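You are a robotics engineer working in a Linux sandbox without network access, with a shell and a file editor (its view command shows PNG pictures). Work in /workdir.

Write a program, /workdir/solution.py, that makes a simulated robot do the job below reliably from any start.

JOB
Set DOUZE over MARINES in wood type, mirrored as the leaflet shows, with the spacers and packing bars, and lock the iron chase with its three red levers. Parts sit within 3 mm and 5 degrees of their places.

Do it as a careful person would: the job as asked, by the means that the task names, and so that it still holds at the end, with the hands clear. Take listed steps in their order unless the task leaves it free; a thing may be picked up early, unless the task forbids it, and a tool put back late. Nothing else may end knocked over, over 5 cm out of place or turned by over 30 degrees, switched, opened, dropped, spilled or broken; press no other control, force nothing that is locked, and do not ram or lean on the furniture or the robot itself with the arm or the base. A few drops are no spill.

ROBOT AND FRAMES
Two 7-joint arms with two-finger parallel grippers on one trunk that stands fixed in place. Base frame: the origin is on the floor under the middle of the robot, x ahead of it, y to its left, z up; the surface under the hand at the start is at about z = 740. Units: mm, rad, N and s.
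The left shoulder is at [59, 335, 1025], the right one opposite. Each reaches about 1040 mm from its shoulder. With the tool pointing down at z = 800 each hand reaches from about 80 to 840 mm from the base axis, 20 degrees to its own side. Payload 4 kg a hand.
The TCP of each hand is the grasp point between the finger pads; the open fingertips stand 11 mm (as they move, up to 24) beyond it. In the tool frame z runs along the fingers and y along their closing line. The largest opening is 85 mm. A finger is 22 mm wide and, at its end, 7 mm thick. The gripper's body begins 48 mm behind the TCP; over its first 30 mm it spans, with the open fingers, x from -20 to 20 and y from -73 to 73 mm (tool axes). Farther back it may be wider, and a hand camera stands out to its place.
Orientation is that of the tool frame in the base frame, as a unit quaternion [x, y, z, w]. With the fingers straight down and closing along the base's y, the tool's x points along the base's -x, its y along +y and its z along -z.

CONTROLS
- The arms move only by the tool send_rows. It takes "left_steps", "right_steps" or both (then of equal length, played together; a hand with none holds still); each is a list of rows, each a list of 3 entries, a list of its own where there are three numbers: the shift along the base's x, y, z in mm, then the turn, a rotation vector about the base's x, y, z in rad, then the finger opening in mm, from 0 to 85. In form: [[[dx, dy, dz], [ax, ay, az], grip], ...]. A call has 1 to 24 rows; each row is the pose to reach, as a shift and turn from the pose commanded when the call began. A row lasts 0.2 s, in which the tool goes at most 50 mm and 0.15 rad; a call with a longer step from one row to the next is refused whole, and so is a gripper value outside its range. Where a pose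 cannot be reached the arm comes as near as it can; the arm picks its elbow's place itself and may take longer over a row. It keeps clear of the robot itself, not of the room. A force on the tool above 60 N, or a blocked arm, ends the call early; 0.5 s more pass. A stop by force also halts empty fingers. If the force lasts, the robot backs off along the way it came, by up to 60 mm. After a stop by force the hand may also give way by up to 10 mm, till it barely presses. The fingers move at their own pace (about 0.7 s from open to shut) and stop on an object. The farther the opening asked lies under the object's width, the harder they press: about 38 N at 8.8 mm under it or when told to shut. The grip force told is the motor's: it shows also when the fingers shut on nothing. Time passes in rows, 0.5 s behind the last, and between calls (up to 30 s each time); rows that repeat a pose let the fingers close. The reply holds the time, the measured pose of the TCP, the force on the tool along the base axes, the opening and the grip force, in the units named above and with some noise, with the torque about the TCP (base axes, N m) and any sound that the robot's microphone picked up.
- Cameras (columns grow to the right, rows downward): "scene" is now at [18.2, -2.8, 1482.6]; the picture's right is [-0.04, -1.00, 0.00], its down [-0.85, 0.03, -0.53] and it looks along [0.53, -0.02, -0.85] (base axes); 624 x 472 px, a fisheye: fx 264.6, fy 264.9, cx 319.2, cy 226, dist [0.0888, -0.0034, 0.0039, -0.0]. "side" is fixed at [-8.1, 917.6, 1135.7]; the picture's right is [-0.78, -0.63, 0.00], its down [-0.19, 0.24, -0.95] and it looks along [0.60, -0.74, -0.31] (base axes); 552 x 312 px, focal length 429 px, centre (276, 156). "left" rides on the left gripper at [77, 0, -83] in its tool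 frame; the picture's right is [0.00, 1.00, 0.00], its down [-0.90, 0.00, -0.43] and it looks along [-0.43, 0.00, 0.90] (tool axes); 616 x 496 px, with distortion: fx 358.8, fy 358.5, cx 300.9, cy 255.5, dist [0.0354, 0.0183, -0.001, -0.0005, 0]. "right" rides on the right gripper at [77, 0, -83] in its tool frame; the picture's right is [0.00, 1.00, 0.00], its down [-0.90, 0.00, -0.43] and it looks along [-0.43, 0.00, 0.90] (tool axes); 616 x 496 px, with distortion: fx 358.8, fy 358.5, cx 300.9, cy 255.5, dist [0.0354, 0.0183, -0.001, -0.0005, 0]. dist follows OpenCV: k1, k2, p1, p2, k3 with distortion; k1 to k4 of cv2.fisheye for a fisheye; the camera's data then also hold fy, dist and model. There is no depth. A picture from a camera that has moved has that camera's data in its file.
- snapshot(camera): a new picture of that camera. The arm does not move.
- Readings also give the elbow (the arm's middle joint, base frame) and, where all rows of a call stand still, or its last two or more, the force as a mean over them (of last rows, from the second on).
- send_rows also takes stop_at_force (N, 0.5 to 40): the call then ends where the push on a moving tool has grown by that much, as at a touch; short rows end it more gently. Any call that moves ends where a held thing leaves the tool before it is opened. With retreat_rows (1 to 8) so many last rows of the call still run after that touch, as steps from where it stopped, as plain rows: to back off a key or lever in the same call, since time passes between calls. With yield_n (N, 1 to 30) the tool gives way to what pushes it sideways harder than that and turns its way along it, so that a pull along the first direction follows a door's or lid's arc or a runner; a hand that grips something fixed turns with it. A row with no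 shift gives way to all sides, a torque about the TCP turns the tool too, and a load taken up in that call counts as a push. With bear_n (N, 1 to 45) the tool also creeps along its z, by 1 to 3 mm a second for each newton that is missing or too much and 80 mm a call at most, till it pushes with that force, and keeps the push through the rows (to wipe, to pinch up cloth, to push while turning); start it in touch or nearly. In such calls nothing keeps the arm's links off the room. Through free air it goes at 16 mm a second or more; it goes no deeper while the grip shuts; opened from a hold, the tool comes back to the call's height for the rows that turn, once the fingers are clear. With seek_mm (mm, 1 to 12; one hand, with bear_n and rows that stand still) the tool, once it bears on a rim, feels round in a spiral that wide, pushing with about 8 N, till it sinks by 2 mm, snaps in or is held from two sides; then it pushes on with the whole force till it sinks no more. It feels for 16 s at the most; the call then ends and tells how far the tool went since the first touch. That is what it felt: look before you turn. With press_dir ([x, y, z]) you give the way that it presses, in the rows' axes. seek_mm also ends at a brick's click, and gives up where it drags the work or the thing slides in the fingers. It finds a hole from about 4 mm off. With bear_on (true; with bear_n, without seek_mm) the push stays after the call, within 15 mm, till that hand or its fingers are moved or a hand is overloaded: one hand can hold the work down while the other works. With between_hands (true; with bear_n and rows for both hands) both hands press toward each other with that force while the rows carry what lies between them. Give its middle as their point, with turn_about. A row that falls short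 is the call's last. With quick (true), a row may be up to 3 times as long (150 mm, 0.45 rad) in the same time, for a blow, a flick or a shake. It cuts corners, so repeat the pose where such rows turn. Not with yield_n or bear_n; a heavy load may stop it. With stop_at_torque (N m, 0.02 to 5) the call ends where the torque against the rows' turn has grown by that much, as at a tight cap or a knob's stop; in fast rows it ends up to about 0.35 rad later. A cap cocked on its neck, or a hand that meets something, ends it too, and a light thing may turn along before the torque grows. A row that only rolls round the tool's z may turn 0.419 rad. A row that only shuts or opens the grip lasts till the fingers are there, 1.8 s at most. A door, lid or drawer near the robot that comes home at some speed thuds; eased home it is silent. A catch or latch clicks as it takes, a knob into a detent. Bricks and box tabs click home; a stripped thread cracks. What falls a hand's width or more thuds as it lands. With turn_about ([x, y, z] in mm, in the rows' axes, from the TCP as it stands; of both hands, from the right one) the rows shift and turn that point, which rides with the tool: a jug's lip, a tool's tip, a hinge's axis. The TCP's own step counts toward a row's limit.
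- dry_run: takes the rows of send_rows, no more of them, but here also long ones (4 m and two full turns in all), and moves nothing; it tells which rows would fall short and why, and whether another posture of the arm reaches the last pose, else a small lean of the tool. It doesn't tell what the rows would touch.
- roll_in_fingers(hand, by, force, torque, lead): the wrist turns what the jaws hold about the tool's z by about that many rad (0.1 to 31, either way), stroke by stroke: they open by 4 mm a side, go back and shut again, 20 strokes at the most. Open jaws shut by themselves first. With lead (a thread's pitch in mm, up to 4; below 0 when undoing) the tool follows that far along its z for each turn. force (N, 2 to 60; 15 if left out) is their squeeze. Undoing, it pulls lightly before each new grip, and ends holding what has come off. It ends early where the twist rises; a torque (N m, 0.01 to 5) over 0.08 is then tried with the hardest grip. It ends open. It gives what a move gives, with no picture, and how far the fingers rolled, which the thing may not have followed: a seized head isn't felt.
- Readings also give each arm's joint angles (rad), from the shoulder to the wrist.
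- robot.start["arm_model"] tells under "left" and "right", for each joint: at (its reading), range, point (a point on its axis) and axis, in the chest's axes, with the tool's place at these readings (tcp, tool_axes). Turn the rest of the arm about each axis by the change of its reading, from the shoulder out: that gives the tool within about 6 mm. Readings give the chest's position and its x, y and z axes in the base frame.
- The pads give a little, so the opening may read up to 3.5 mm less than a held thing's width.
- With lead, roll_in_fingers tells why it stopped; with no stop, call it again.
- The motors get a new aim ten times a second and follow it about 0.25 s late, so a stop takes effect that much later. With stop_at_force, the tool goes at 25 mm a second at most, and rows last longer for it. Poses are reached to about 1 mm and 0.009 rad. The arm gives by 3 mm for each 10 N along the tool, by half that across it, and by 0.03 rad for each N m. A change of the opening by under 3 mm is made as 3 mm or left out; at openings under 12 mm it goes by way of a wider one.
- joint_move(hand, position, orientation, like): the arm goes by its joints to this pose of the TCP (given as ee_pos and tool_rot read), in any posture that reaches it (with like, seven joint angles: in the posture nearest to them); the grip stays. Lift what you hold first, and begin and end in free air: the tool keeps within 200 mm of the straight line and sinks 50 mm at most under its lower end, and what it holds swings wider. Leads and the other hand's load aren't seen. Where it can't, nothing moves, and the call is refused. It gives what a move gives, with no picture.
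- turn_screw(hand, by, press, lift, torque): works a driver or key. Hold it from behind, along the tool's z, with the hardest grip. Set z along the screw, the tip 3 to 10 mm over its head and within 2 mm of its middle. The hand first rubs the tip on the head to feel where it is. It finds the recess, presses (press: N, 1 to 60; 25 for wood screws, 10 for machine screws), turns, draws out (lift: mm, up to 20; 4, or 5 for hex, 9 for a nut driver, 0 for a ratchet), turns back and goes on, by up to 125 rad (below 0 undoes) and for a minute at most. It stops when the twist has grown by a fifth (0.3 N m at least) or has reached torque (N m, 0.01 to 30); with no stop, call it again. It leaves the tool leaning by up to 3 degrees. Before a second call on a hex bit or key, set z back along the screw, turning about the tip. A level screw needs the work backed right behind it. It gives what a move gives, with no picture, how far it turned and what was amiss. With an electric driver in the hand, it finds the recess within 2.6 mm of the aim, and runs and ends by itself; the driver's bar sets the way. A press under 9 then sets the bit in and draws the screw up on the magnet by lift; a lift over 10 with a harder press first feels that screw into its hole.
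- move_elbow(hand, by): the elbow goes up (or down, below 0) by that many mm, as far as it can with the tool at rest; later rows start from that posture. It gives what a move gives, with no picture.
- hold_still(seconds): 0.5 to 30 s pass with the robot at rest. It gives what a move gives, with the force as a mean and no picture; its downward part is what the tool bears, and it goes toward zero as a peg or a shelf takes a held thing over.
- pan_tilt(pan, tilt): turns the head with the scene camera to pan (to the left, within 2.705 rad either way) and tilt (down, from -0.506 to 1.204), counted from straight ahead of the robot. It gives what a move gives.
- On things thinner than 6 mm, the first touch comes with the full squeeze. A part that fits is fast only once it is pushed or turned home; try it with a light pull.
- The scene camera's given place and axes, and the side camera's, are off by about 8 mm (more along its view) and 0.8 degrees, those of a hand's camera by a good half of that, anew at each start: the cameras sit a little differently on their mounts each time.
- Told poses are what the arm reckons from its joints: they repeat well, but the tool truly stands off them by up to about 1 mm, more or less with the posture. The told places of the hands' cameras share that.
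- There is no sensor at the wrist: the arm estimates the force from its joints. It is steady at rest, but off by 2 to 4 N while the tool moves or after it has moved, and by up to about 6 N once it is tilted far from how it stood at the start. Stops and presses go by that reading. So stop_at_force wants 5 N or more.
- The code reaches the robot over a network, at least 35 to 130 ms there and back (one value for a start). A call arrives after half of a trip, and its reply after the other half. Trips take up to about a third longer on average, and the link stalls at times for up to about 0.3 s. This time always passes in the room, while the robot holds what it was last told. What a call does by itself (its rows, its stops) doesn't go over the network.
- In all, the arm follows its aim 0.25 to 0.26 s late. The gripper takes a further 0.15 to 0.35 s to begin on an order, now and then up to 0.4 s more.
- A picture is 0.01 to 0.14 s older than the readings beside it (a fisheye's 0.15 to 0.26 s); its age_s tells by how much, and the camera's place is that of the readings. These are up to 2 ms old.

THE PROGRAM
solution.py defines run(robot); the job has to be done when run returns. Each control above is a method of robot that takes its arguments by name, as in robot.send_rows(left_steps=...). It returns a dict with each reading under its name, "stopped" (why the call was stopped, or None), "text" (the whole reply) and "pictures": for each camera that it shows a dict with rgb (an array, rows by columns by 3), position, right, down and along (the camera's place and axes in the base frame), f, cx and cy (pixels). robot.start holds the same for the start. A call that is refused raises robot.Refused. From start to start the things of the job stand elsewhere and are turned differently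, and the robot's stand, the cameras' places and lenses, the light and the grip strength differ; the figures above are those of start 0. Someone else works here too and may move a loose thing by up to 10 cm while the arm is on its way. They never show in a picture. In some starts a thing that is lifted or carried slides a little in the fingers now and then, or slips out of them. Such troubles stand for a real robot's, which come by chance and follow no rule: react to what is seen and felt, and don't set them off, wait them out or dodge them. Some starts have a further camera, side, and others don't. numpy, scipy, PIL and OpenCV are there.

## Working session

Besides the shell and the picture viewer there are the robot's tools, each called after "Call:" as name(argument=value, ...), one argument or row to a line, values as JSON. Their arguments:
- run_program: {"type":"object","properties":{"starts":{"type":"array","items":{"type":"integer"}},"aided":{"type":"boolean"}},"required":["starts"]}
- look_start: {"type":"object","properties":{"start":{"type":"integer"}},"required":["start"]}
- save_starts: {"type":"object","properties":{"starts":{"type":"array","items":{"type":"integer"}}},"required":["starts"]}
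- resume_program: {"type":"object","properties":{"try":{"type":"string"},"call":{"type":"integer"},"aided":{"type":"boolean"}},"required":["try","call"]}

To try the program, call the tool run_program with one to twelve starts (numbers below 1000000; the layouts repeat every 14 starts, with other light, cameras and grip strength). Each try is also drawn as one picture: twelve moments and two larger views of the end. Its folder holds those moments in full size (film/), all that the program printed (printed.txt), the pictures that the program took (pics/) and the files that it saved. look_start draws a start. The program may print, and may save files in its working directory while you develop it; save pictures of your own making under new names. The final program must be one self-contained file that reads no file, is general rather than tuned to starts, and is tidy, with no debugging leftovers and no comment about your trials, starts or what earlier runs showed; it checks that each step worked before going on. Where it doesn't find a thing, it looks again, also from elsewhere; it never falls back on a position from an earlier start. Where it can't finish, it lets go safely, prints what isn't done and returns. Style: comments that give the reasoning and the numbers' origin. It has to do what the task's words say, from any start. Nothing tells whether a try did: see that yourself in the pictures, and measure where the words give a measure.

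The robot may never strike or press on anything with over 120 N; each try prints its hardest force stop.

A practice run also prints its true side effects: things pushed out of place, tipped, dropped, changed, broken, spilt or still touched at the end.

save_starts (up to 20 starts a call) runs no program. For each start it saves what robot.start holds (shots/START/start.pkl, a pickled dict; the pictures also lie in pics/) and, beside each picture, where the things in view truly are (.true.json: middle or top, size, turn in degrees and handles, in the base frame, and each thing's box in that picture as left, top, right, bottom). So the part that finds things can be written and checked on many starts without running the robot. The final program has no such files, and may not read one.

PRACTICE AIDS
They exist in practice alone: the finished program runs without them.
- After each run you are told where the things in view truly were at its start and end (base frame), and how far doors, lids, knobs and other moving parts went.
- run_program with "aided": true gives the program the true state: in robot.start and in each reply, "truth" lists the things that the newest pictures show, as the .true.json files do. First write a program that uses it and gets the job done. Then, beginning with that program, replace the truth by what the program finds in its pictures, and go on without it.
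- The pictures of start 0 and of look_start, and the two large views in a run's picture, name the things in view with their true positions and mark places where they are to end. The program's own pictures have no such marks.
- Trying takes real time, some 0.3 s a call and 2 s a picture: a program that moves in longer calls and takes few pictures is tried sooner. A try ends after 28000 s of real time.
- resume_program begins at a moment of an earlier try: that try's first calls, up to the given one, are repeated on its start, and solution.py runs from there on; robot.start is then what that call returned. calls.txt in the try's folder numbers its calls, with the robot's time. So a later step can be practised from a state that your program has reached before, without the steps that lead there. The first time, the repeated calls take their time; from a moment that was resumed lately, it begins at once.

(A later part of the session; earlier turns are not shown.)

Call:
run_program(
  starts=[34,35,36,37,38,39,40,41,42,43,44,45],
)

```text
start 34: the program ran to its end; ended at 1180 s after 482 calls; force stops 0; side effects: none; picture: runs/019_start34/film.png
truly, at the start (base frame, mm): blank spacer middle [420.0, -98.0, 748.0], turned 2.0 degrees; letter d block middle [666.0, -257.0, 752.0], turned 157.0 degrees; letter o block middle [685.0, 285.0, 752.0], turned 157.0 degrees; letter u block middle [500.0, -337.0, 752.0], turned 122.0 degrees; letter z block middle [562.0, -181.0, 752.0], turned 0.0 degrees; letter e block middle [331.0, -145.0, 752.0], turned 137.0 degrees; blank spacer middle [595.0, -303.0, 748.0], turned -25.0 degrees; letter m block middle [596.0, 359.0, 752.0], turned 137.0 degrees; letter a block middle [323.0, 67.0,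 752.0], turned 91.0 degrees; letter r block middle [661.0, 490.0, 752.0], turned -95.0 degrees; letter i block middle [426.0, 130.0, 752.0], turned 11.0 degrees; letter n block middle [740.0, 53.0, 752.0], turned -19.0 degrees; letter e block middle [452.0, -32.0, 752.0], turned -11.0 degrees; letter s block middle [721.0, 177.0, 752.0], turned -101.0 degrees; thin spacing strip middle [368.0, 314.0, 748.0], turned -61.0 degrees; short packing bar middle [837.0, 355.0, 748.0], turned 153.0 degrees
truly, at the end (base frame, mm): blank spacer middle [636.0, 73.0, 768.0], turned 90.0 degrees; letter d block middle [636.0, -55.0, 772.0], turned -90.0 degrees; letter o block middle [636.0, -27.0, 772.0], turned 90.0 degrees; letter u block middle [636.0, 1.0, 772.0], turned -90.0 degrees; letter z block middle [636.0, 26.0, 772.0], turned -90.0 degrees; letter e block middle [636.0, 49.0, 772.0], turned -90.0 degrees; blank spacer middle [636.0, -81.0, 768.0], turned 90.0 degrees; letter m block middle [592.0, -77.0, 772.0], turned -90.0 degrees; letter a block middle [592.0, -45.0, 772.0], turned -90.0 degrees; letter r block middle [592.0, -17.0, 772.0], turned -90.0 degrees; letter i block middle [592.0, 3.0, 772.0], turned 90.0 degrees; letter n block middle [591.0, 24.0, 772.0], turned -90.0 degrees; letter e block middle [591.0, 49.0, 772.0], turned -90.0 degrees; letter s block middle [592.0, 73.0, 772.0], turned -90.0 degrees; thin spacing strip middle [614.0, -4.0, 768.0], turned -90.0 degrees; short packing bar middle [614.0, 92.0, 768.0], turned -180.0 degrees
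DOUZE over MARINES is set and the chase is locked.

start 35: the program ran to its end; ended at 1155 s after 482 calls; force stops 0; side effects: none; picture: runs/019_start35/film.png
truly, at the start (base frame, mm): blank spacer middle [723.0, -234.0, 748.0], turned -170.0 degrees; letter d block middle [385.0, -307.0, 752.0], turned 63.0 degrees; letter o block middle [540.0, 381.0, 752.0], turned -72.0 degrees; letter u block middle [510.0, -278.0, 752.0], turned 176.0 degrees; letter z block middle [593.0, -398.0, 752.0], turned 146.0 degrees; letter e block middle [593.0, -246.0, 752.0], turned 54.0 degrees; blank spacer middle [356.0, -224.0, 748.0], turned 156.0 degrees; letter m block middle [429.0, 391.0, 752.0], turned -126.0 degrees; letter a block middle [501.0, 181.0, 752.0], turned -50.0 degrees; letter r block middle [660.0, 234.0, 752.0], turned -156.0 degrees; letter i block middle [740.0, 27.0, 752.0], turned -52.0 degrees; letter n block middle [378.0, -121.0, 752.0], turned -109.0 degrees; letter e block middle [431.0, -173.0, 752.0], turned -160.0 degrees; letter s block middle [787.0, 308.0, 752.0], turned 151.0 degrees; thin spacing strip middle [714.0, 156.0, 748.0], turned 87.0 degrees; short packing bar middle [669.0, 326.0, 748.0], turned -44.0 degrees
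truly, at the end (base frame, mm): blank spacer middle [636.0, -131.0, 768.0], turned 90.0 degrees; letter d block middle [636.0, -105.0, 772.0], turned -90.0 degrees; letter o block middle [636.0, -77.0, 772.0], turned -90.0 degrees; letter u block middle [636.0, -49.0, 772.0], turned -90.0 degrees; letter z block middle [636.0, -24.0, 772.0], turned -90.0 degrees; letter e block middle [636.0, -1.0, 772.0], turned -90.0 degrees; blank spacer middle [636.0, 23.0, 768.0], turned -90.0 degrees; letter m block middle [592.0, -127.0, 772.0], turned -90.0 degrees; letter a block middle [592.0, -95.0, 772.0], turned -90.0 degrees; letter r block middle [591.0, -67.0, 772.0], turned -90.0 degrees; letter i block middle [592.0, -47.0, 772.0], turned -90.0 degrees; letter n block middle [592.0, -26.0, 772.0], turned 90.0 degrees; letter e block middle [591.0, -1.0, 772.0], turned -90.0 degrees; letter s block middle [592.0, 23.0, 772.0], turned -90.0 degrees; thin spacing strip middle [614.0, -55.0, 768.0], turned -90.0 degrees; short packing bar middle [614.0, 42.0, 768.0], turned 1.0 degrees
DOUZE over MARINES is set and the chase is locked.

start 36: the program ran to its end; ended at 1276 s after 525 calls; force stops 0; side effects: none; picture: runs/019_start36/film.png
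truly, at the start (base frame, mm): blank spacer middle [787.0, -266.0, 748.0], turned -116.0 degrees; letter d block middle [679.0, -596.0, 752.0], turned 124.0 degrees; letter o block middle [538.0, 128.0, 752.0], turned 16.0 degrees; letter u block middle [847.0, -494.0, 752.0], turned 94.0 degrees; letter z block middle [582.0, -369.0, 752.0], turned 111.0 degrees; letter e block middle [639.0, -324.0, 752.0], turned 81.0 degrees; blank spacer middle [674.0, -518.0, 748.0], turned 101.0 degrees; letter m block middle [631.0, 117.0, 752.0], turned -155.0 degrees; letter a block middle [466.0, -7.0, 752.0], turned -174.0 degrees; letter r block middle [443.0, 357.0, 752.0], turned 94.0 degrees; letter i block middle [523.0, 320.0, 752.0], turned 104.0 degrees; letter n block middle [385.0, -435.0, 752.0], turned -178.0 degrees; letter e block middle [676.0, -427.0, 752.0], turned -137.0 degrees; letter s block middle [529.0, 28.0, 752.0], turned -90.0 degrees; thin spacing strip middle [552.0, 255.0, 748.0], turned -3.0 degrees; short packing bar middle [761.0, 215.0, 748.0], turned 23.0 degrees
truly, at the end (base frame, mm): blank spacer middle [736.0, -28.0, 768.0], turned 90.0 degrees; letter d block middle [736.0, -155.0, 772.0], turned -90.0 degrees; letter o block middle [736.0, -127.0, 772.0], turned -90.0 degrees; letter u block middle [736.0, -100.0, 772.0], turned -90.0 degrees; letter z block middle [736.0, -75.0, 772.0], turned -90.0 degrees; letter e block middle [692.0, -51.0, 772.0], turned -90.0 degrees; blank spacer middle [736.0, -181.0, 768.0], turned 90.0 degrees; letter m block middle [691.0, -177.0, 772.0], turned -90.0 degrees; letter a block middle [691.0, -145.0, 772.0], turned -90.0 degrees; letter r block middle [692.0, -117.0, 772.0],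 turned -90.0 degrees; letter i block middle [692.0, -97.0, 772.0], turned -90.0 degrees; letter n block middle [691.0, -76.0, 772.0], turned -90.0 degrees; letter e block middle [736.0, -52.0, 772.0], turned -90.0 degrees; letter s block middle [692.0, -27.0, 772.0], turned -90.0 degrees; thin spacing strip middle [714.0, -105.0, 768.0], turned 90.0 degrees; short packing bar middle [714.0, -8.0, 768.0], turned 0.0 degrees
DOUZE over MARINES is set and the chase is locked.

start 37: the program ran to its end; ended at 1366 s after 560 calls; force stops 0; side effects: none; picture: runs/019_start37/film.png
truly, at the start (base frame, mm): blank spacer middle [569.0, -453.0, 748.0], turned 162.0 degrees; letter d block middle [560.0, -99.0, 752.0], turned 48.0 degrees; letter o block middle [515.0, 381.0, 752.0], turned 38.0 degrees; letter u block middle [811.0, -107.0, 752.0], turned -64.0 degrees; letter z block middle [663.0, -181.0, 752.0], turned -100.0 degrees; letter e block middle [740.0, -416.0, 752.0], turned -70.0 degrees; blank spacer middle [529.0, -196.0, 748.0], turned -69.0 degrees; letter m block middle [459.0, 16.0, 752.0], turned 161.0 degrees; letter a block middle [711.0, 267.0, 752.0], turned 140.0 degrees; letter r block middle [580.0, 422.0, 752.0], turned 166.0 degrees; letter i block middle [526.0, 131.0, 752.0], turned 72.0 degrees; letter n block middle [533.0, -22.0, 752.0], turned 98.0 degrees; letter e block middle [741.0, -142.0, 752.0], turned 109.0 degrees; letter s block middle [572.0, 504.0, 752.0], turned -180.0 degrees; thin spacing strip middle [661.0, 465.0, 748.0], turned 107.0 degrees; short packing bar middle [855.0, 12.0, 748.0], turned 98.0 degrees
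truly, at the end (base frame, mm): blank spacer middle [736.0, -31.0, 768.0], turned 90.0 degrees; letter d block middle [736.0, -5.0, 772.0], turned -90.0 degrees; letter o block middle [736.0, 23.0, 772.0], turned 90.0 degrees; letter u block middle [736.0, 51.0, 772.0], turned -90.0 degrees; letter z block middle [736.0, 76.0, 772.0], turned -90.0 degrees; letter e block middle [736.0, 99.0, 772.0], turned -90.0 degrees; blank spacer middle [736.0, 122.0, 768.0], turned -90.0 degrees; letter m block middle [692.0, -27.0, 772.0], turned -90.0 degrees; letter a block middle [691.0, 5.0, 772.0], turned -90.0 degrees; letter r block middle [691.0, 33.0, 772.0], turned -90.0 degrees; letter i block middle [691.0, 53.0, 772.0], turned -90.0 degrees; letter n block middle [692.0, 74.0, 772.0], turned -90.0 degrees; letter e block middle [692.0, 99.0, 772.0], turned -90.0 degrees; letter s block middle [692.0, 123.0, 772.0], turned -90.0 degrees; thin spacing strip middle [714.0, 45.0, 768.0], turned 90.0 degrees; short packing bar middle [714.0, 142.0, 768.0], turned 1.0 degrees
DOUZE over MARINES is set and the chase is locked.

start 38: the program ran to its end; ended at 1242 s after 529 calls; force stops 0; side effects: none; picture: runs/019_start38/film.png
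truly, at the start (base frame, mm): blank spacer middle [774.0, -44.0, 748.0], turned -67.0 degrees; letter d block middle [479.0, -97.0, 752.0], turned 3.0 degrees; letter o block middle [423.0, 201.0, 752.0], turned -43.0 degrees; letter u block middle [582.0, -225.0, 752.0], turned 30.0 degrees; letter z block middle [535.0, -346.0, 752.0], turned -125.0 degrees; letter e block middle [845.0, -351.0, 752.0], turned 104.0 degrees; blank spacer middle [452.0, -250.0, 748.0], turned 151.0 degrees; letter m block middle [756.0, 216.0, 752.0], turned -104.0 degrees; letter a block middle [453.0, 18.0, 752.0], turned 179.0 degrees; letter r block middle [818.0, 325.0, 752.0], turned 59.0 degrees; letter i block middle [879.0, 234.0, 752.0], turned 103.0 degrees; letter n block middle [782.0, -192.0, 752.0], turned 68.0 degrees; letter e block middle [690.0, -239.0, 752.0], turned 51.0 degrees; letter s block middle [577.0, 302.0, 752.0], turned -13.0 degrees; thin spacing strip middle [584.0, 448.0, 748.0], turned -83.0 degrees; short packing bar middle [577.0, 148.0, 748.0], turned 0.0 degrees
truly, at the end (base frame, mm): blank spacer middle [686.0, 23.0, 768.0], turned -90.0 degrees; letter d block middle [686.0, -105.0, 772.0], turned -90.0 degrees; letter o block middle [686.0, -77.0, 772.0], turned 90.0 degrees; letter u block middle [686.0, -49.0, 772.0], turned -90.0 degrees; letter z block middle [686.0, -24.0, 772.0], turned -90.0 degrees; letter e block middle [642.0, -1.0, 772.0], turned -90.0 degrees; blank spacer middle [686.0, -131.0, 768.0], turned -90.0 degrees; letter m block middle [642.0, -127.0, 772.0], turned -90.0 degrees; letter a block middle [641.0, -95.0, 772.0], turned -90.0 degrees; letter r block middle [641.0, -67.0, 772.0], turned -90.0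 degrees; letter i block middle [641.0, -47.0, 772.0], turned 90.0 degrees; letter n block middle [642.0, -26.0, 772.0], turned 90.0 degrees; letter e block middle [686.0, -1.0, 772.0], turned -90.0 degrees; letter s block middle [642.0, 23.0, 772.0], turned -90.0 degrees; thin spacing strip middle [664.0, -54.0, 768.0], turned -90.0 degrees; short packing bar middle [664.0, 42.0, 768.0], turned -179.0 degrees
DOUZE over MARINES is set and the chase is locked.

start 39: the program ran to its end; ended at 1271 s after 521 calls; force stops 0; side effects: none; picture: runs/019_start39/film.png
truly, at the start (base frame, mm): blank spacer middle [568.0, -287.0, 748.0], turned 9.0 degrees; letter d block middle [442.0, 18.0, 752.0], turned 122.0 degrees; letter o block middle [454.0, 383.0, 752.0], turned -169.0 degrees; letter u block middle [500.0, -402.0, 752.0], turned -5.0 degrees; letter z block middle [499.0, -212.0, 752.0], turned -119.0 degrees; letter e block middle [379.0, -18.0, 752.0], turned -153.0 degrees; blank spacer middle [590.0, -509.0, 748.0], turned 137.0 degrees; letter m block middle [396.0, 145.0, 752.0], turned 48.0 degrees; letter a block middle [668.0, 446.0, 752.0], turned -93.0 degrees; letter r block middle [622.0, 378.0, 752.0], turned 29.0 degrees; letter i block middle [459.0, 93.0, 752.0], turned 163.0 degrees; letter n block middle [711.0, -393.0, 752.0], turned -70.0 degrees; letter e block middle [346.0, -214.0, 752.0], turned -162.0 degrees; letter s block middle [482.0, 445.0, 752.0], turned 8.0 degrees; thin spacing strip middle [712.0, 318.0, 748.0], turned -61.0 degrees; short packing bar middle [793.0, 164.0, 748.0], turned -87.0 degrees
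truly, at the end (base frame, mm): blank spacer middle [686.0, 72.0, 768.0], turned 90.0 degrees; letter d block middle [686.0, -55.0, 772.0], turned -90.0 degrees; letter o block middle [686.0, -27.0, 772.0], turned 90.0 degrees; letter u block middle [686.0, 1.0, 772.0], turned -90.0 degrees; letter z block middle [686.0, 26.0, 772.0], turned -90.0 degrees; letter e block middle [686.0, 49.0, 772.0], turned -90.0 degrees; blank spacer middle [686.0, -81.0, 768.0], turned 90.0 degrees; letter m block middle [641.0, -77.0, 772.0], turned -90.0 degrees; letter a block middle [642.0, -45.0, 772.0], turned -90.0 degrees; letter r block middle [642.0, -17.0, 772.0], turned -90.0 degrees; letter i block middle [642.0, 3.0, 772.0], turned 90.0 degrees; letter n block middle [641.0, 24.0, 772.0], turned -90.0 degrees; letter e block middle [641.0, 49.0, 772.0], turned -90.0 degrees; letter s block middle [642.0, 73.0, 772.0], turned -90.0 degrees; thin spacing strip middle [664.0, -5.0, 768.0], turned 90.0 degrees; short packing bar middle [664.0, 92.0, 768.0], turned -179.0 degrees
DOUZE over MARINES is set and the chase is locked.

start 40: the program ran to its end; ended at 1083 s after 475 calls; force stops 0; side effects: none; picture: runs/019_start40/film.png
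truly, at the start (base frame, mm): blank spacer middle [755.0, -107.0, 748.0], turned -152.0 degrees; letter d block middle [699.0, -238.0, 752.0], turned 65.0 degrees; letter o block middle [418.0, 276.0, 752.0], turned 24.0 degrees; letter u block middle [615.0, -533.0, 752.0], turned 5.0 degrees; letter z block middle [482.0, -323.0, 752.0], turned 4.0 degrees; letter e block middle [441.0, -523.0, 752.0], turned -7.0 degrees; blank spacer middle [356.0, -196.0, 748.0], turned 34.0 degrees; letter m block middle [606.0, 188.0, 752.0], turned -109.0 degrees; letter a block middle [797.0, 205.0, 752.0], turned -66.0 degrees; letter r block middle [421.0, 145.0, 752.0], turned -143.0 degrees; letter i block middle [438.0, 35.0, 752.0], turned 138.0 degrees; letter n block middle [426.0, -133.0, 752.0], turned 25.0 degrees; letter e block middle [601.0, -220.0, 752.0], turned 128.0 degrees; letter s block middle [671.0, 435.0, 752.0], turned -159.0 degrees; thin spacing strip middle [479.0, 441.0, 748.0], turned -37.0 degrees; short packing bar middle [556.0, 323.0, 748.0], turned -31.0 degrees
truly, at the end (base frame, mm): blank spacer middle [636.0, 23.0, 768.0], turned -90.0 degrees; letter d block middle [636.0, -105.0, 772.0], turned -90.0 degrees; letter o block middle [636.0, -77.0, 772.0], turned 90.0 degrees; letter u block middle [636.0, -49.0, 772.0], turned -90.0 degrees; letter z block middle [636.0, -24.0, 772.0], turned -90.0 degrees; letter e block middle [636.0, -1.0, 772.0], turned -90.0 degrees; blank spacer middle [636.0, -131.0, 768.0], turned -90.0 degrees; letter m block middle [592.0, -127.0, 772.0], turned -90.0 degrees; letter a block middle [592.0, -95.0, 772.0], turned -90.0 degrees; letter r block middle [592.0, -67.0, 772.0], turned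 -90.0 degrees; letter i block middle [592.0, -47.0, 772.0], turned 90.0 degrees; letter n block middle [591.0, -26.0, 772.0], turned -90.0 degrees; letter e block middle [592.0, -1.0, 772.0], turned -90.0 degrees; letter s block middle [592.0, 22.0, 772.0], turned -90.0 degrees; thin spacing strip middle [614.0, -55.0, 768.0], turned 90.0 degrees; short packing bar middle [614.0, 42.0, 768.0], turned 0.0 degrees
DOUZE over MARINES is set and the chase is locked.

start 41: the program ran to its end; ended at 1274 s after 528 calls; force stops 0; side effects: none; picture: runs/019_start41/film.png
truly, at the start (base frame, mm): blank spacer middle [684.0, -236.0, 748.0], turned -136.0 degrees; letter d block middle [444.0, -4.0, 752.0], turned -164.0 degrees; letter o block middle [583.0, 502.0, 752.0], turned -156.0 degrees; letter u block middle [594.0, -451.0, 752.0], turned 46.0 degrees; letter z block middle [572.0, -317.0, 752.0], turned -38.0 degrees; letter e block middle [789.0, 55.0, 752.0], turned -135.0 degrees; blank spacer middle [528.0, -224.0, 748.0], turned -69.0 degrees; letter m block middle [479.0, 56.0, 752.0], turned 28.0 degrees; letter a block middle [772.0, 204.0, 752.0], turned -7.0 degrees; letter r block middle [537.0, 386.0, 752.0], turned 134.0 degrees; letter i block middle [801.0, 301.0, 752.0], turned -165.0 degrees; letter n block middle [518.0, -141.0, 752.0], turned -149.0 degrees; letter e block middle [710.0, -362.0, 752.0], turned -107.0 degrees; letter s block middle [633.0, 404.0, 752.0], turned 120.0 degrees; thin spacing strip middle [772.0, 384.0, 748.0], turned -179.0 degrees; short packing bar middle [695.0, 253.0, 748.0], turned -129.0 degrees
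truly, at the end (base frame, mm): blank spacer middle [686.0, -81.0, 768.0], turned 90.0 degrees; letter d block middle [686.0, -55.0, 772.0], turned -90.0 degrees; letter o block middle [686.0, -27.0, 772.0], turned 90.0 degrees; letter u block middle [686.0, 0.0, 772.0], turned -90.0 degrees; letter z block middle [686.0, 25.0, 772.0], turned -90.0 degrees; letter e block middle [641.0, 49.0, 772.0], turned -90.0 degrees; blank spacer middle [686.0, 72.0, 768.0], turned -90.0 degrees; letter m block middle [642.0, -77.0, 772.0], turned -90.0 degrees; letter a block middle [642.0, -45.0, 772.0], turned -90.0 degrees; letter r block middle [641.0, -17.0, 772.0], turned -90.0 degrees; letter i block middle [642.0, 3.0, 772.0], turned -90.0 degrees; letter n block middle [641.0, 24.0, 772.0], turned 90.0 degrees; letter e block middle [686.0, 48.0, 772.0], turned -90.0 degrees; letter s block middle [642.0, 73.0, 772.0], turned -90.0 degrees; thin spacing strip middle [664.0, -5.0, 768.0], turned 90.0 degrees; short packing bar middle [664.0, 91.0, 768.0], turned 0.0 degrees
DOUZE over MARINES is set and the chase is locked.

start 42: the program ran to its end; ended at 1185 s after 507 calls; force stops 0; side effects: none; picture: runs/019_start42/film.png
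truly, at the start (base frame, mm): blank spacer middle [635.0, -232.0, 748.0], turned 48.0 degrees; letter d block middle [427.0, 6.0, 752.0], turned -108.0 degrees; letter o block middle [390.0, 108.0, 752.0], turned -163.0 degrees; letter u block middle [535.0, -295.0, 752.0], turned -9.0 degrees; letter z block middle [662.0, -148.0, 752.0], turned -51.0 degrees; letter e block middle [453.0, -211.0, 752.0], turned 17.0 degrees; blank spacer middle [692.0, -206.0, 748.0], turned -36.0 degrees; letter m block middle [860.0, 389.0, 752.0], turned -180.0 degrees; letter a block middle [457.0, 485.0, 752.0], turned 146.0 degrees; letter r block middle [557.0, 267.0, 752.0], turned 83.0 degrees; letter i block middle [405.0, 332.0, 752.0], turned -49.0 degrees; letter n block middle [603.0, -174.0, 752.0], turned 110.0 degrees; letter e block middle [394.0, -53.0, 752.0], turned -23.0 degrees; letter s block middle [373.0, 161.0, 752.0], turned -81.0 degrees; thin spacing strip middle [703.0, 497.0, 748.0], turned 94.0 degrees; short packing bar middle [629.0, 422.0, 748.0], turned 89.0 degrees
truly, at the end (base frame, mm): blank spacer middle [636.0, -31.0, 768.0], turned -90.0 degrees; letter d block middle [636.0, -5.0, 772.0], turned -90.0 degrees; letter o block middle [636.0, 23.0, 772.0], turned -90.0 degrees; letter u block middle [636.0, 51.0, 772.0], turned -90.0 degrees; letter z block middle [636.0, 76.0, 772.0], turned -90.0 degrees; letter e block middle [591.0, 99.0, 772.0], turned -90.0 degrees; blank spacer middle [636.0, 122.0, 768.0], turned 90.0 degrees; letter m block middle [592.0, -27.0, 772.0], turned -90.0 degrees; letter a block middle [591.0, 5.0, 772.0], turned -90.0 degrees; letter r block middle [591.0, 33.0, 772.0], turned -90.0 degrees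; letter i block middle [592.0, 53.0, 772.0], turned 90.0 degrees; letter n block middle [591.0, 74.0, 772.0], turned -90.0 degrees; letter e block middle [636.0, 99.0, 772.0], turned -90.0 degrees; letter s block middle [592.0, 123.0, 772.0], turned -90.0 degrees; thin spacing strip middle [614.0, 45.0, 768.0], turned 90.0 degrees; short packing bar middle [614.0, 142.0, 768.0], turned 0.0 degrees
DOUZE over MARINES is set and the chase is locked.

start 43: the program ran to its end; ended at 1182 s after 498 calls; force stops 0; side effects: none; picture: runs/019_start43/film.png
truly, at the start (base frame, mm): blank spacer middle [532.0, -81.0, 748.0], turned -124.0 degrees; letter d block middle [699.0, -164.0, 752.0], turned 81.0 degrees; letter o block middle [594.0, 455.0, 752.0], turned -9.0 degrees; letter u block middle [668.0, -291.0, 752.0], turned -78.0 degrees; letter z block middle [633.0, -217.0, 752.0], turned -124.0 degrees; letter e block middle [698.0, -416.0, 752.0], turned 105.0 degrees; blank spacer middle [564.0, -364.0, 748.0], turned -130.0 degrees; letter m block middle [823.0, 136.0, 752.0], turned -134.0 degrees; letter a block middle [550.0, 346.0, 752.0], turned -135.0 degrees; letter r block middle [638.0, 579.0, 752.0], turned -121.0 degrees; letter i block middle [725.0, 495.0, 752.0], turned -16.0 degrees; letter n block middle [557.0, -182.0, 752.0], turned 57.0 degrees; letter e block middle [434.0, -278.0, 752.0], turned -98.0 degrees; letter s block middle [422.0, 362.0, 752.0], turned 48.0 degrees; thin spacing strip middle [931.0, 324.0, 748.0], turned 162.0 degrees; short packing bar middle [745.0, 287.0, 748.0], turned 86.0 degrees
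truly, at the end (base frame, mm): blank spacer middle [736.0, 123.0, 768.0], turned -90.0 degrees; letter d block middle [736.0, -5.0, 772.0], turned -90.0 degrees; letter o block middle [736.0, 23.0, 772.0], turned -90.0 degrees; letter u block middle [736.0, 51.0, 772.0], turned -90.0 degrees; letter z block middle [736.0, 76.0, 772.0], turned -90.0 degrees; letter e block middle [691.0, 99.0, 772.0], turned -90.0 degrees; blank spacer middle [736.0, -31.0, 768.0], turned -90.0 degrees; letter m block middle [692.0, -27.0, 772.0], turned -90.0 degrees; letter a block middle [691.0, 5.0, 772.0], turned -90.0 degrees; letter r block middle [692.0, 33.0, 772.0], turned -90.0 degrees; letter i block middle [691.0, 53.0, 772.0], turned 90.0 degrees; letter n block middle [691.0, 74.0, 772.0], turned 90.0 degrees; letter e block middle [736.0, 99.0, 772.0], turned -90.0 degrees; letter s block middle [692.0, 123.0, 772.0], turned -90.0 degrees; thin spacing strip middle [714.0, 45.0, 768.0], turned 90.0 degrees; short packing bar middle [714.0, 142.0, 768.0], turned -179.0 degrees
DOUZE over MARINES is set and the chase is locked.

start 44: the program ran to its end; ended at 1059 s after 465 calls; force stops 0; side effects: none; picture: runs/019_start44/film.png
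truly, at the start (base frame, mm): blank spacer middle [348.0, -206.0, 748.0], turned -101.0 degrees; letter d block middle [489.0, -200.0, 752.0], turned -43.0 degrees; letter o block middle [749.0, 313.0, 752.0], turned -96.0 degrees; letter u block middle [750.0, -245.0, 752.0], turned -109.0 degrees; letter z block middle [647.0, -391.0, 752.0], turned -143.0 degrees; letter e block middle [632.0, -297.0, 752.0], turned 31.0 degrees; blank spacer middle [576.0, -438.0, 748.0], turned 42.0 degrees; letter m block middle [648.0, 330.0, 752.0], turned -53.0 degrees; letter a block middle [410.0, 105.0, 752.0], turned -104.0 degrees; letter r block middle [474.0, 191.0, 752.0], turned -89.0 degrees; letter i block middle [495.0, -59.0, 752.0], turned 28.0 degrees; letter n block middle [483.0, -401.0, 752.0], turned -32.0 degrees; letter e block middle [913.0, -270.0, 752.0], turned -77.0 degrees; letter s block middle [574.0, 398.0, 752.0], turned 119.0 degrees; thin spacing strip middle [774.0, 390.0, 748.0], turned 177.0 degrees; short packing bar middle [422.0, 19.0, 748.0], turned -9.0 degrees
truly, at the end (base frame, mm): blank spacer middle [686.0, 22.0, 768.0], turned -90.0 degrees; letter d block middle [686.0, -105.0, 772.0], turned -90.0 degrees; letter o block middle [686.0, -77.0, 772.0], turned -90.0 degrees; letter u block middle [686.0, -49.0, 772.0], turned -90.0 degrees; letter z block middle [686.0, -24.0, 772.0], turned -90.0 degrees; letter e block middle [686.0, -1.0, 772.0], turned -90.0 degrees; blank spacer middle [686.0, -131.0, 768.0], turned -90.0 degrees; letter m block middle [642.0, -127.0, 772.0], turned -90.0 degrees; letter a block middle [641.0, -95.0, 772.0], turned -90.0 degrees; letter r block middle [641.0, -67.0, 772.0], turned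 -90.0 degrees; letter i block middle [642.0, -47.0, 772.0], turned -90.0 degrees; letter n block middle [642.0, -26.0, 772.0], turned 90.0 degrees; letter e block middle [642.0, -1.0, 772.0], turned -90.0 degrees; letter s block middle [642.0, 23.0, 772.0], turned -90.0 degrees; thin spacing strip middle [664.0, -54.0, 768.0], turned 90.0 degrees; short packing bar middle [664.0, 42.0, 768.0], turned -179.0 degrees
DOUZE over MARINES is set and the chase is locked.

start 45: the program ran to its end; ended at 1211 s after 498 calls; force stops 0; side effects: none; picture: runs/019_start45/film.png
truly, at the start (base frame, mm): blank spacer middle [386.0, -337.0, 748.0], turned 153.0 degrees; letter d block middle [407.0, -59.0, 752.0], turned 62.0 degrees; letter o block middle [326.0, 250.0, 752.0], turned -149.0 degrees; letter u block middle [591.0, -377.0, 752.0], turned 62.0 degrees; letter z block middle [456.0, -390.0, 752.0], turned 136.0 degrees; letter e block middle [563.0, -306.0, 752.0], turned -128.0 degrees; blank spacer middle [317.0, -432.0, 748.0], turned -121.0 degrees; letter m block middle [671.0, 197.0, 752.0], turned 97.0 degrees; letter a block middle [755.0, -13.0, 752.0], turned 174.0 degrees; letter r block middle [675.0, 285.0, 752.0], turned 61.0 degrees; letter i block middle [418.0, 18.0, 752.0], turned -61.0 degrees; letter n block middle [366.0, -198.0, 752.0], turned -144.0 degrees; letter e block middle [632.0, -438.0, 752.0], turned 48.0 degrees; letter s block middle [408.0, 455.0, 752.0], turned -148.0 degrees; thin spacing strip middle [554.0, 376.0, 748.0], turned 23.0 degrees; short packing bar middle [753.0, 235.0, 748.0], turned 59.0 degrees
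truly, at the end (base frame, mm): blank spacer middle [636.0, -131.0, 768.0], turned 90.0 degrees; letter d block middle [636.0, -105.0, 772.0], turned -90.0 degrees; letter o block middle [636.0, -77.0, 772.0], turned -90.0 degrees; letter u block middle [636.0, -49.0, 772.0], turned -90.0 degrees; letter z block middle [636.0, -24.0, 772.0], turned -90.0 degrees; letter e block middle [591.0, -1.0, 772.0], turned -90.0 degrees; blank spacer middle [636.0, 22.0, 768.0], turned -90.0 degrees; letter m block middle [592.0, -127.0, 772.0], turned -90.0 degrees; letter a block middle [592.0, -95.0, 772.0], turned -90.0 degrees; letter r block middle [592.0, -67.0, 772.0], turned -90.0 degrees; letter i block middle [592.0, -47.0, 772.0], turned 90.0 degrees; letter n block middle [591.0, -26.0, 772.0], turned 90.0 degrees; letter e block middle [636.0, -1.0, 772.0], turned -90.0 degrees; letter s block middle [592.0, 23.0, 772.0], turned -90.0 degrees; thin spacing strip middle [614.0, -54.0, 768.0], turned 90.0 degrees; short packing bar middle [614.0, 42.0, 768.0], turned 0.0 degrees
DOUZE over MARINES is set and the chase is locked.
```

```bash
cd /workdir && for d in runs/019_*; do echo "$d: $(grep -c SETBACK $d/notes.txt) setbacks; $(grep levers $d/notes.txt | tail -1 | cut -c1-40); $(grep END $d/notes.txt | cut -c1-40)"; grep "SETBACK\|STUCK\|REPLY\|HUNT" $d/notes.txt | cut -c1-170; done
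```

```text
runs/019_start34: 1 setbacks;   levers [117.47 116.58 116.96] #88 c479; END real 1390.0 cpu 141.59 #89 c482
SETBACK the fingers did not close on the D #28 c93
runs/019_start35: 0 setbacks;   levers [118.16 116.59 117.14] #86 c479; END real 1370.31 cpu 134.94 #87 c482
runs/019_start36: 1 setbacks;   levers [117.97 116.92 117.35] #95 c521; END real 1455.39 cpu 145.16 #96 c525
    REPLY stopped in row 10 (right hand): the held thing left the tool; the commanded pose is now the measured one | [] #58 c293
SETBACK stopped in row 10 (right hand): the held thing left the tool; the commanded pose is now the measured one #58 c293
runs/019_start37: 2 setbacks;   levers [118.48 117.32 117.92] #98 c557; END real 1440.39 cpu 144.28 #99 c560
    REPLY stopped in row 10 (right hand): the held thing left the tool; the commanded pose is now the measured one | [] #51 c243
SETBACK stopped in row 10 (right hand): the held thing left the tool; the commanded pose is now the measured one #51 c243
    REPLY stopped in row 9 (right hand): the held thing left the tool; the commanded pose is now the measured one | [] #87 c486
SETBACK stopped in row 9 (right hand): the held thing left the tool; the commanded pose is now the measured one #87 c486
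runs/019_start38: 0 setbacks;   levers [117.31 116.96 116.88] #94 c526; END real 1448.41 cpu 166.82 #95 c529
runs/019_start39: 1 setbacks;   levers [117.88 117.07 118.43] #92 c518; END real 1490.62 cpu 161.92 #93 c521
    REPLY stopped in row 10 (right hand): the held thing left the tool; the commanded pose is now the measured one | [] #65 c340
SETBACK stopped in row 10 (right hand): the held thing left the tool; the commanded pose is now the measured one #65 c340
runs/019_start40: 0 setbacks;   levers [117.06 116.54 116.47] #90 c472; END real 1258.6 cpu 120.29 #91 c475
runs/019_start41: 1 setbacks;   levers [117.81 116.64 118.1 ] #94 c525; END real 1416.89 cpu 142.49 #95 c528
    REPLY stopped in row 20 (right hand): the held thing left the tool; the commanded pose is now the measured one | [] #29 c95
SETBACK stopped in row 20 (right hand): the held thing left the tool; the commanded pose is now the measured one #29 c95
runs/019_start42: 2 setbacks;   levers [117.43 116.82 117.2 ] #94 c504; END real 1374.4 cpu 161.46 #95 c507
    REPLY stopped in row 9 (left hand): the held thing left the tool; the commanded pose is now the measured one | [] #51 c237
SETBACK stopped in row 9 (left hand): the held thing left the tool; the commanded pose is now the measured one #51 c237
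SETBACK the fingers did not close on the short bar #84 c442
runs/019_start43: 0 setbacks;   levers [117.52 116.92 117.62] #92 c495; END real 1401.73 cpu 156.23 #93 c498
runs/019_start44: 0 setbacks;   levers [118.5  115.78 116.42] #86 c462; END real 1234.67 cpu 112.09 #87 c465
runs/019_start45: 0 setbacks;   levers [117.73 116.57 117.14] #90 c495; END real 1370.04 cpu 122.44 #91 c498
```

View /workdir/runs/019_start37/film.png

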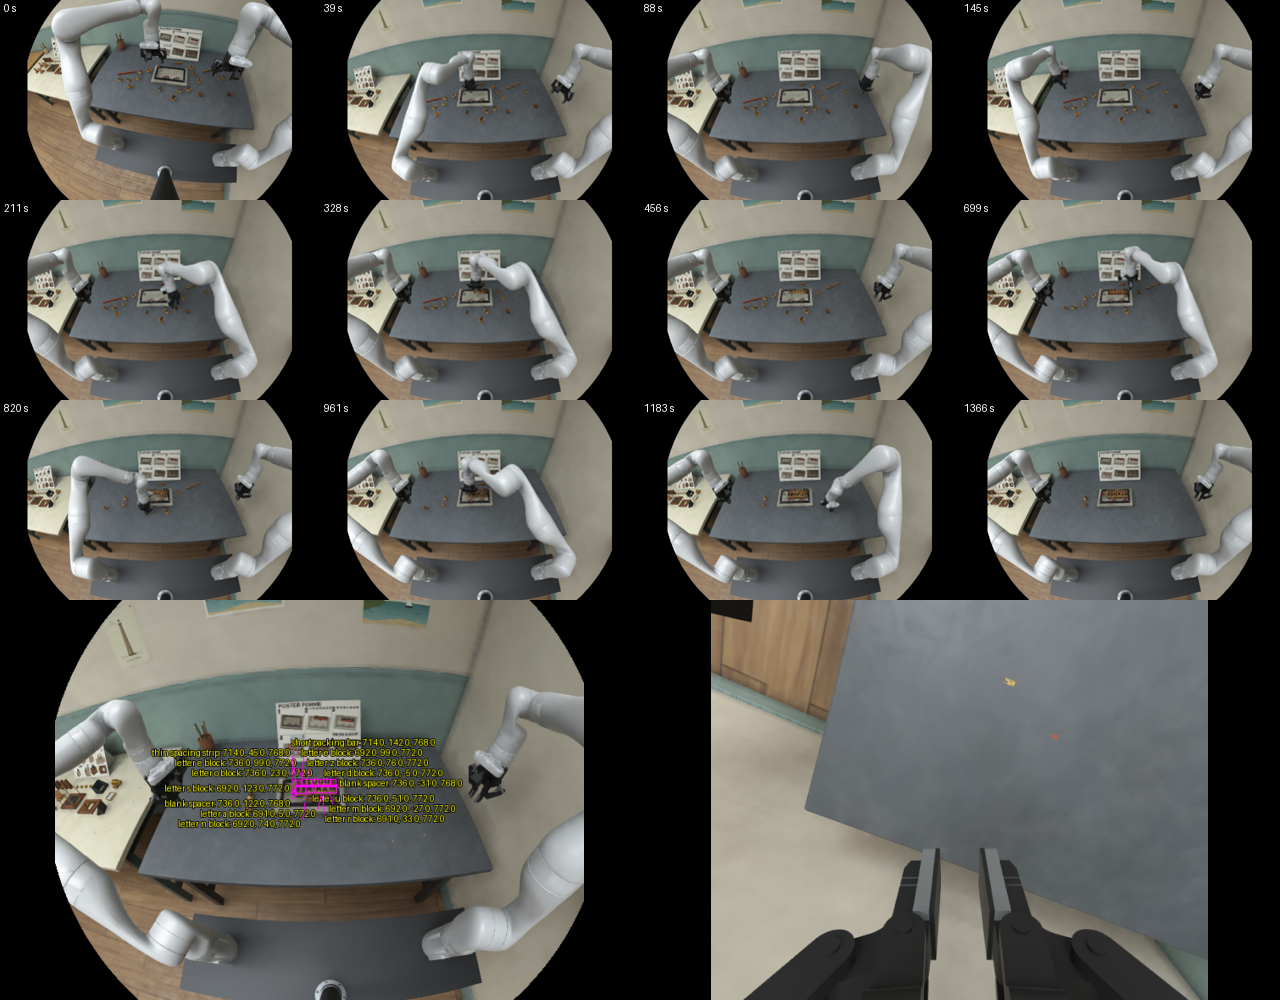

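```bash
cd /workdir && for s in 36:293 37:243 37:486 39:340 41:95 42:237; do d=runs/019_start${s%:*}; c=${s#*:}; echo "#### $d"; grep -B3 -A7 "SETBACK stopped.* c$c" $d/notes.txt | grep -v REPLY | cut -c1-150 | head -9; awk -v c="--- $c " 'index($0,c)==1{f=1;print;next} /^--- /{f=0} f' $d/texts.txt | grep -i "^---\|force\|gap\|ee_pos" | cut -c1-160 | head -0; done
```

```text
#### runs/019_start36
  carry A right to [ 686. -124.  771.]  0.57 43.0 [122.   0.   0.] [18.  0.  0.] #58 c289
  gripped right 29 29.1 [0.   0.93 0.32] [0.5 0.5 2.1] #58 c292
SETBACK stopped in row 10 (right hand): the held thing left the tool; the commanded pose is now the measured one #58 c293
  inspect [529. -28.] True #59 c296
A 484.2 -11.1 -15 @250 #59 c296
  refit spacer 0.91 [-0.91  1.06] #60 c298
  off M -1.0 1.1 0.2 | strip -0.1 0.3 0.1 | space 1.1 0.9 -0.4 | E 0.5 0.1 0.2 | Z 0.4 0.1 -0.1 | U 0.3 0.2 0.2 | O -0.5 0.3 -0.7 | D -0.6 0.2 -0.3 | 
== 9 A 742.7 #60 c298
  refit A 0.99 [0.02 0.02] #61 c300
#### runs/019_start37
  carry M right to [686.  -5. 771.]  0.9 48.0 [150.   0.   0.] [28.  0.  0.] #51 c239
  gripped right 34 33.9 [-0.13  0.19  0.58] [0.9 1.4 1.7] #51 c242
SETBACK stopped in row 10 (right hand): the held thing left the tool; the commanded pose is now the measured one #51 c243
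  inspect [500.  17.] True #52 c246
M 470.7 30.3 12 ~[0. 1. 0.][ 0.2 -1. ] @245 #52 c246
  off strip -0.0 0.3 -0.2 | space 1.4 0.4 -0.4 | E 0.7 0.1 -0.3 | Z 0.6 0.1 -0.3 | U 0.5 0.3 0.2 | O -0.3 0.3 0.1 | D -0.4 0.2 0.1 | space -0.1 0.4 0.
== 8 M 585.9 #53 c248
  refit M ~[0. 1. 0.][ 0.2 -1. ] 0.99 [0.03 0.2 ] #54 c251
  carry M ~[0. 1. 0.][ 0.2 -1. ] left to [401. -29. 751.]  2.93 48.0 [150.   0. -35.] [73. -0. 55.] #54 c251
#### runs/019_start37
  carry short bar right to [683. 144. 768.]  1.88 26.0 [  9.   0. -20.] [ 45.   0. -20.] #87 c482
  gripped right 12 11.9 [0.3  0.5  0.22] [1.6 0.5 0.5] #87 c485
SETBACK stopped in row 9 (right hand): the held thing left the tool; the commanded pose is now the measured one #87 c486
  inspect [675. -80.] True #88 c489
short bar 648.1 -107.1 -105 ~[-1.  0.  0.][-0.3 -1. ] @250 #88 c489
  off long  0.1 1.2 0.2 | S 1.1 -0.7 -0.3 | E 0.3 -0.3 0.3 | N -0.1 -0.2 -0.3 | I -0.0 -0.1 -0.4 | R 0.1 -0.1 0.2 | A -0.1 -0.1 0.4 | M -0.5 -0.1 0.4 
== 16 short bar 1191.8 #89 c491
  refit short bar ~[-1.  0.  0.][-0.3 -1. ] 0.99 [-0.11  0.07] #90 c495
  carry short bar ~[-1.  0.  0.][-0.3 -1. ] right to [ 585. -179.  748.]  3.08 85.0 [290.   0. -35.] [53. -0. 55.] #90 c495
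#### runs/019_start39
  carry E right to [636.  71. 771.]  0.62 36.0 [93.  0.  0.] [35.  0.  0.] #65 c336
  gripped right 22 22.4 [-0.23  0.67  0.14] [ 0.1 -1.8  1.3] #65 c339
SETBACK stopped in row 10 (right hand): the held thing left the tool; the commanded pose is now the measured one #65 c340
  inspect [ 448. -142.] True #66 c343
E 358.6 -197.4 -177 ~[1. 0. 0.][1.  0.1] @310 #66 c343
  refit spacer 0.9 [-1.29  1.92] #67 c345
  off N 0.1 0.7 0.3 | I 0.0 0.5 0.6 | R 0.2 0.7 0.6 | A -0.2 0.6 -0.5 | M -0.6 1.8 0.4 | strip 0.2 0.1 0.1 | space 1.9 1.3 -0.3 | E 0.9 0.0 -0.1 | Z 0
  push True spacer [ 0. -1.] 1.93 #67 c350
  refit spacer 0.89 [-0.65  1.02] #68 c352
#### runs/019_start41
  carry D right to [665. -48. 771.]  0.5 50.0 [24.  0.  0.] [295.   0.   0.] #29 c91
  gripped right 36 36.1 [0.34 0.49 0.03] [ 0.2  0.5 -0.1] #29 c94
SETBACK stopped in row 20 (right hand): the held thing left the tool; the commanded pose is now the measured one #29 c95
  inspect [504.  -4.] True #30 c98
D 496.0 5.7 -65 @251 #30 c98
  off space 1.4 0.0 -0.1 #31 c100
== 1 D 255.9 #31 c100
  refit D 0.98 [-0.01 -0.03] #32 c102
  carry D right to [665. -48. 771.]  0.93 43.0 [101.   0.   0.] [295.   0.   0.] #32 c102
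#### runs/019_start42
  carry M left to [414. 244. 751.]  1.3 50.0 [176.  -0.  24.] [45.  0. 24.] #51 c233
  gripped left 36 36.0 [-0.12  0.3   0.07] [2.5 2.8 1.7] #51 c236
SETBACK stopped in row 9 (left hand): the held thing left the tool; the commanded pose is now the measured one #51 c237
  inspect [770. 380.] True #52 c239
M 842.9 387.4 2 @267 #52 c239
  refit spacer 0.84 [-1.99  1.73] #53 c241
  off strip -0.4 0.2 -0.1 | space -0.0 -0.0 0.0 | E 0.4 0.3 0.4 | Z 0.2 0.3 0.1 | U 0.0 0.4 0.1 | O -0.8 0.3 -0.9 | D -0.8 0.4 0.9 | space -0.7 0.8 -0
== 8 M 557.3 #53 c241
  refit M 0.95 [-0.  0.] #54 c243
```

```bash
cd /workdir && awk -v c="--- 243 " 'index($0,c)==1{f=1;print;next} /^--- /{f=0} f' runs/019_start37/texts.txt | cut -c1-220; cat > t_end.py <<'E'
# last close picture of the forme of each try of a run
import glob,sys,os,numpy as np,cv2
from PIL import Image
ims=[]
for p in sorted(glob.glob(f'runs/{sys.argv[1]}_*')):
    f=[f for f in sorted(glob.glob(p+'/pics/*.png'),key=lambda f:int(os.path.basename(f).split('_')[0])) if 'left' in f or 'right' in f][-1]
    im=np.array(Image.open(f).convert('RGB')); im=cv2.resize(im[20:420,40:580],(432,320),interpolation=cv2.INTER_AREA)
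    cv2.putText(im,p.split('start')[-1],(6,22),0,.7,(255,255,0),2); ims.append(im)
while len(ims)%4: ims.append(ims[0]*0)
Image.fromarray(np.vstack([np.hstack(ims[k:k+4]) for k in range(0,len(ims),4)])).save('v/a.png')
E
python t_end.py 019
```

```text
--- 243 send_rows right_steps=[[198.6423700776961, -19.844466197100978, 62.00467888083074], [-0.00018499691227087805, -0.002049626443091295, 1.7261795610505277], 22.0] (22)
time_s: 577.3
left_ee_pos: [435.5, 467.9, 1019.2]
left_tool_rot: [-0.536, 0.844, 0.002, 0.001]
left_ft_force: [1.0, -0.6, 1.1]
left_moment: [0.1, -0.01, 0.03]
left_finger_gap: 0.0
left_gripper_force: 27.3
left_joint angles: [-1.016, 0.384, -0.929, 1.639, 0.323, 1.279, 2.04]
left_elbow: [134.1, 464.2, 1416.9]
right_ee_pos: [498.5, 19.9, 828.3]
right_tool_rot: [0.699, 0.715, -0.002, -0.003]
right_ft_force: [1.1, 0.7, 2.2]
right_moment: [-0.14, 0.38, 0.14]
right_finger_gap: 22.4
right_gripper_force: 0.0
right_joint angles: [0.607, 0.812, -0.11, 1.367, 0.091, 0.974, 0.859]
right_elbow: [313.0, -161.1, 1315.1]
right joints allow a turn about the tool's z of: [4.712, -2.793]
chest position: [-0.1, 0.1, 1024.9]
chest axes: [[1.0, 0.0, 0.0001], [0.0, 1.0, 0.0], [-0.0001, 0.0, 1.0]]
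head pan, tilt: [0.0, 0.852]
stopped in row 10 (right hand): the held thing left the tool; the commanded pose is now the measured one
```

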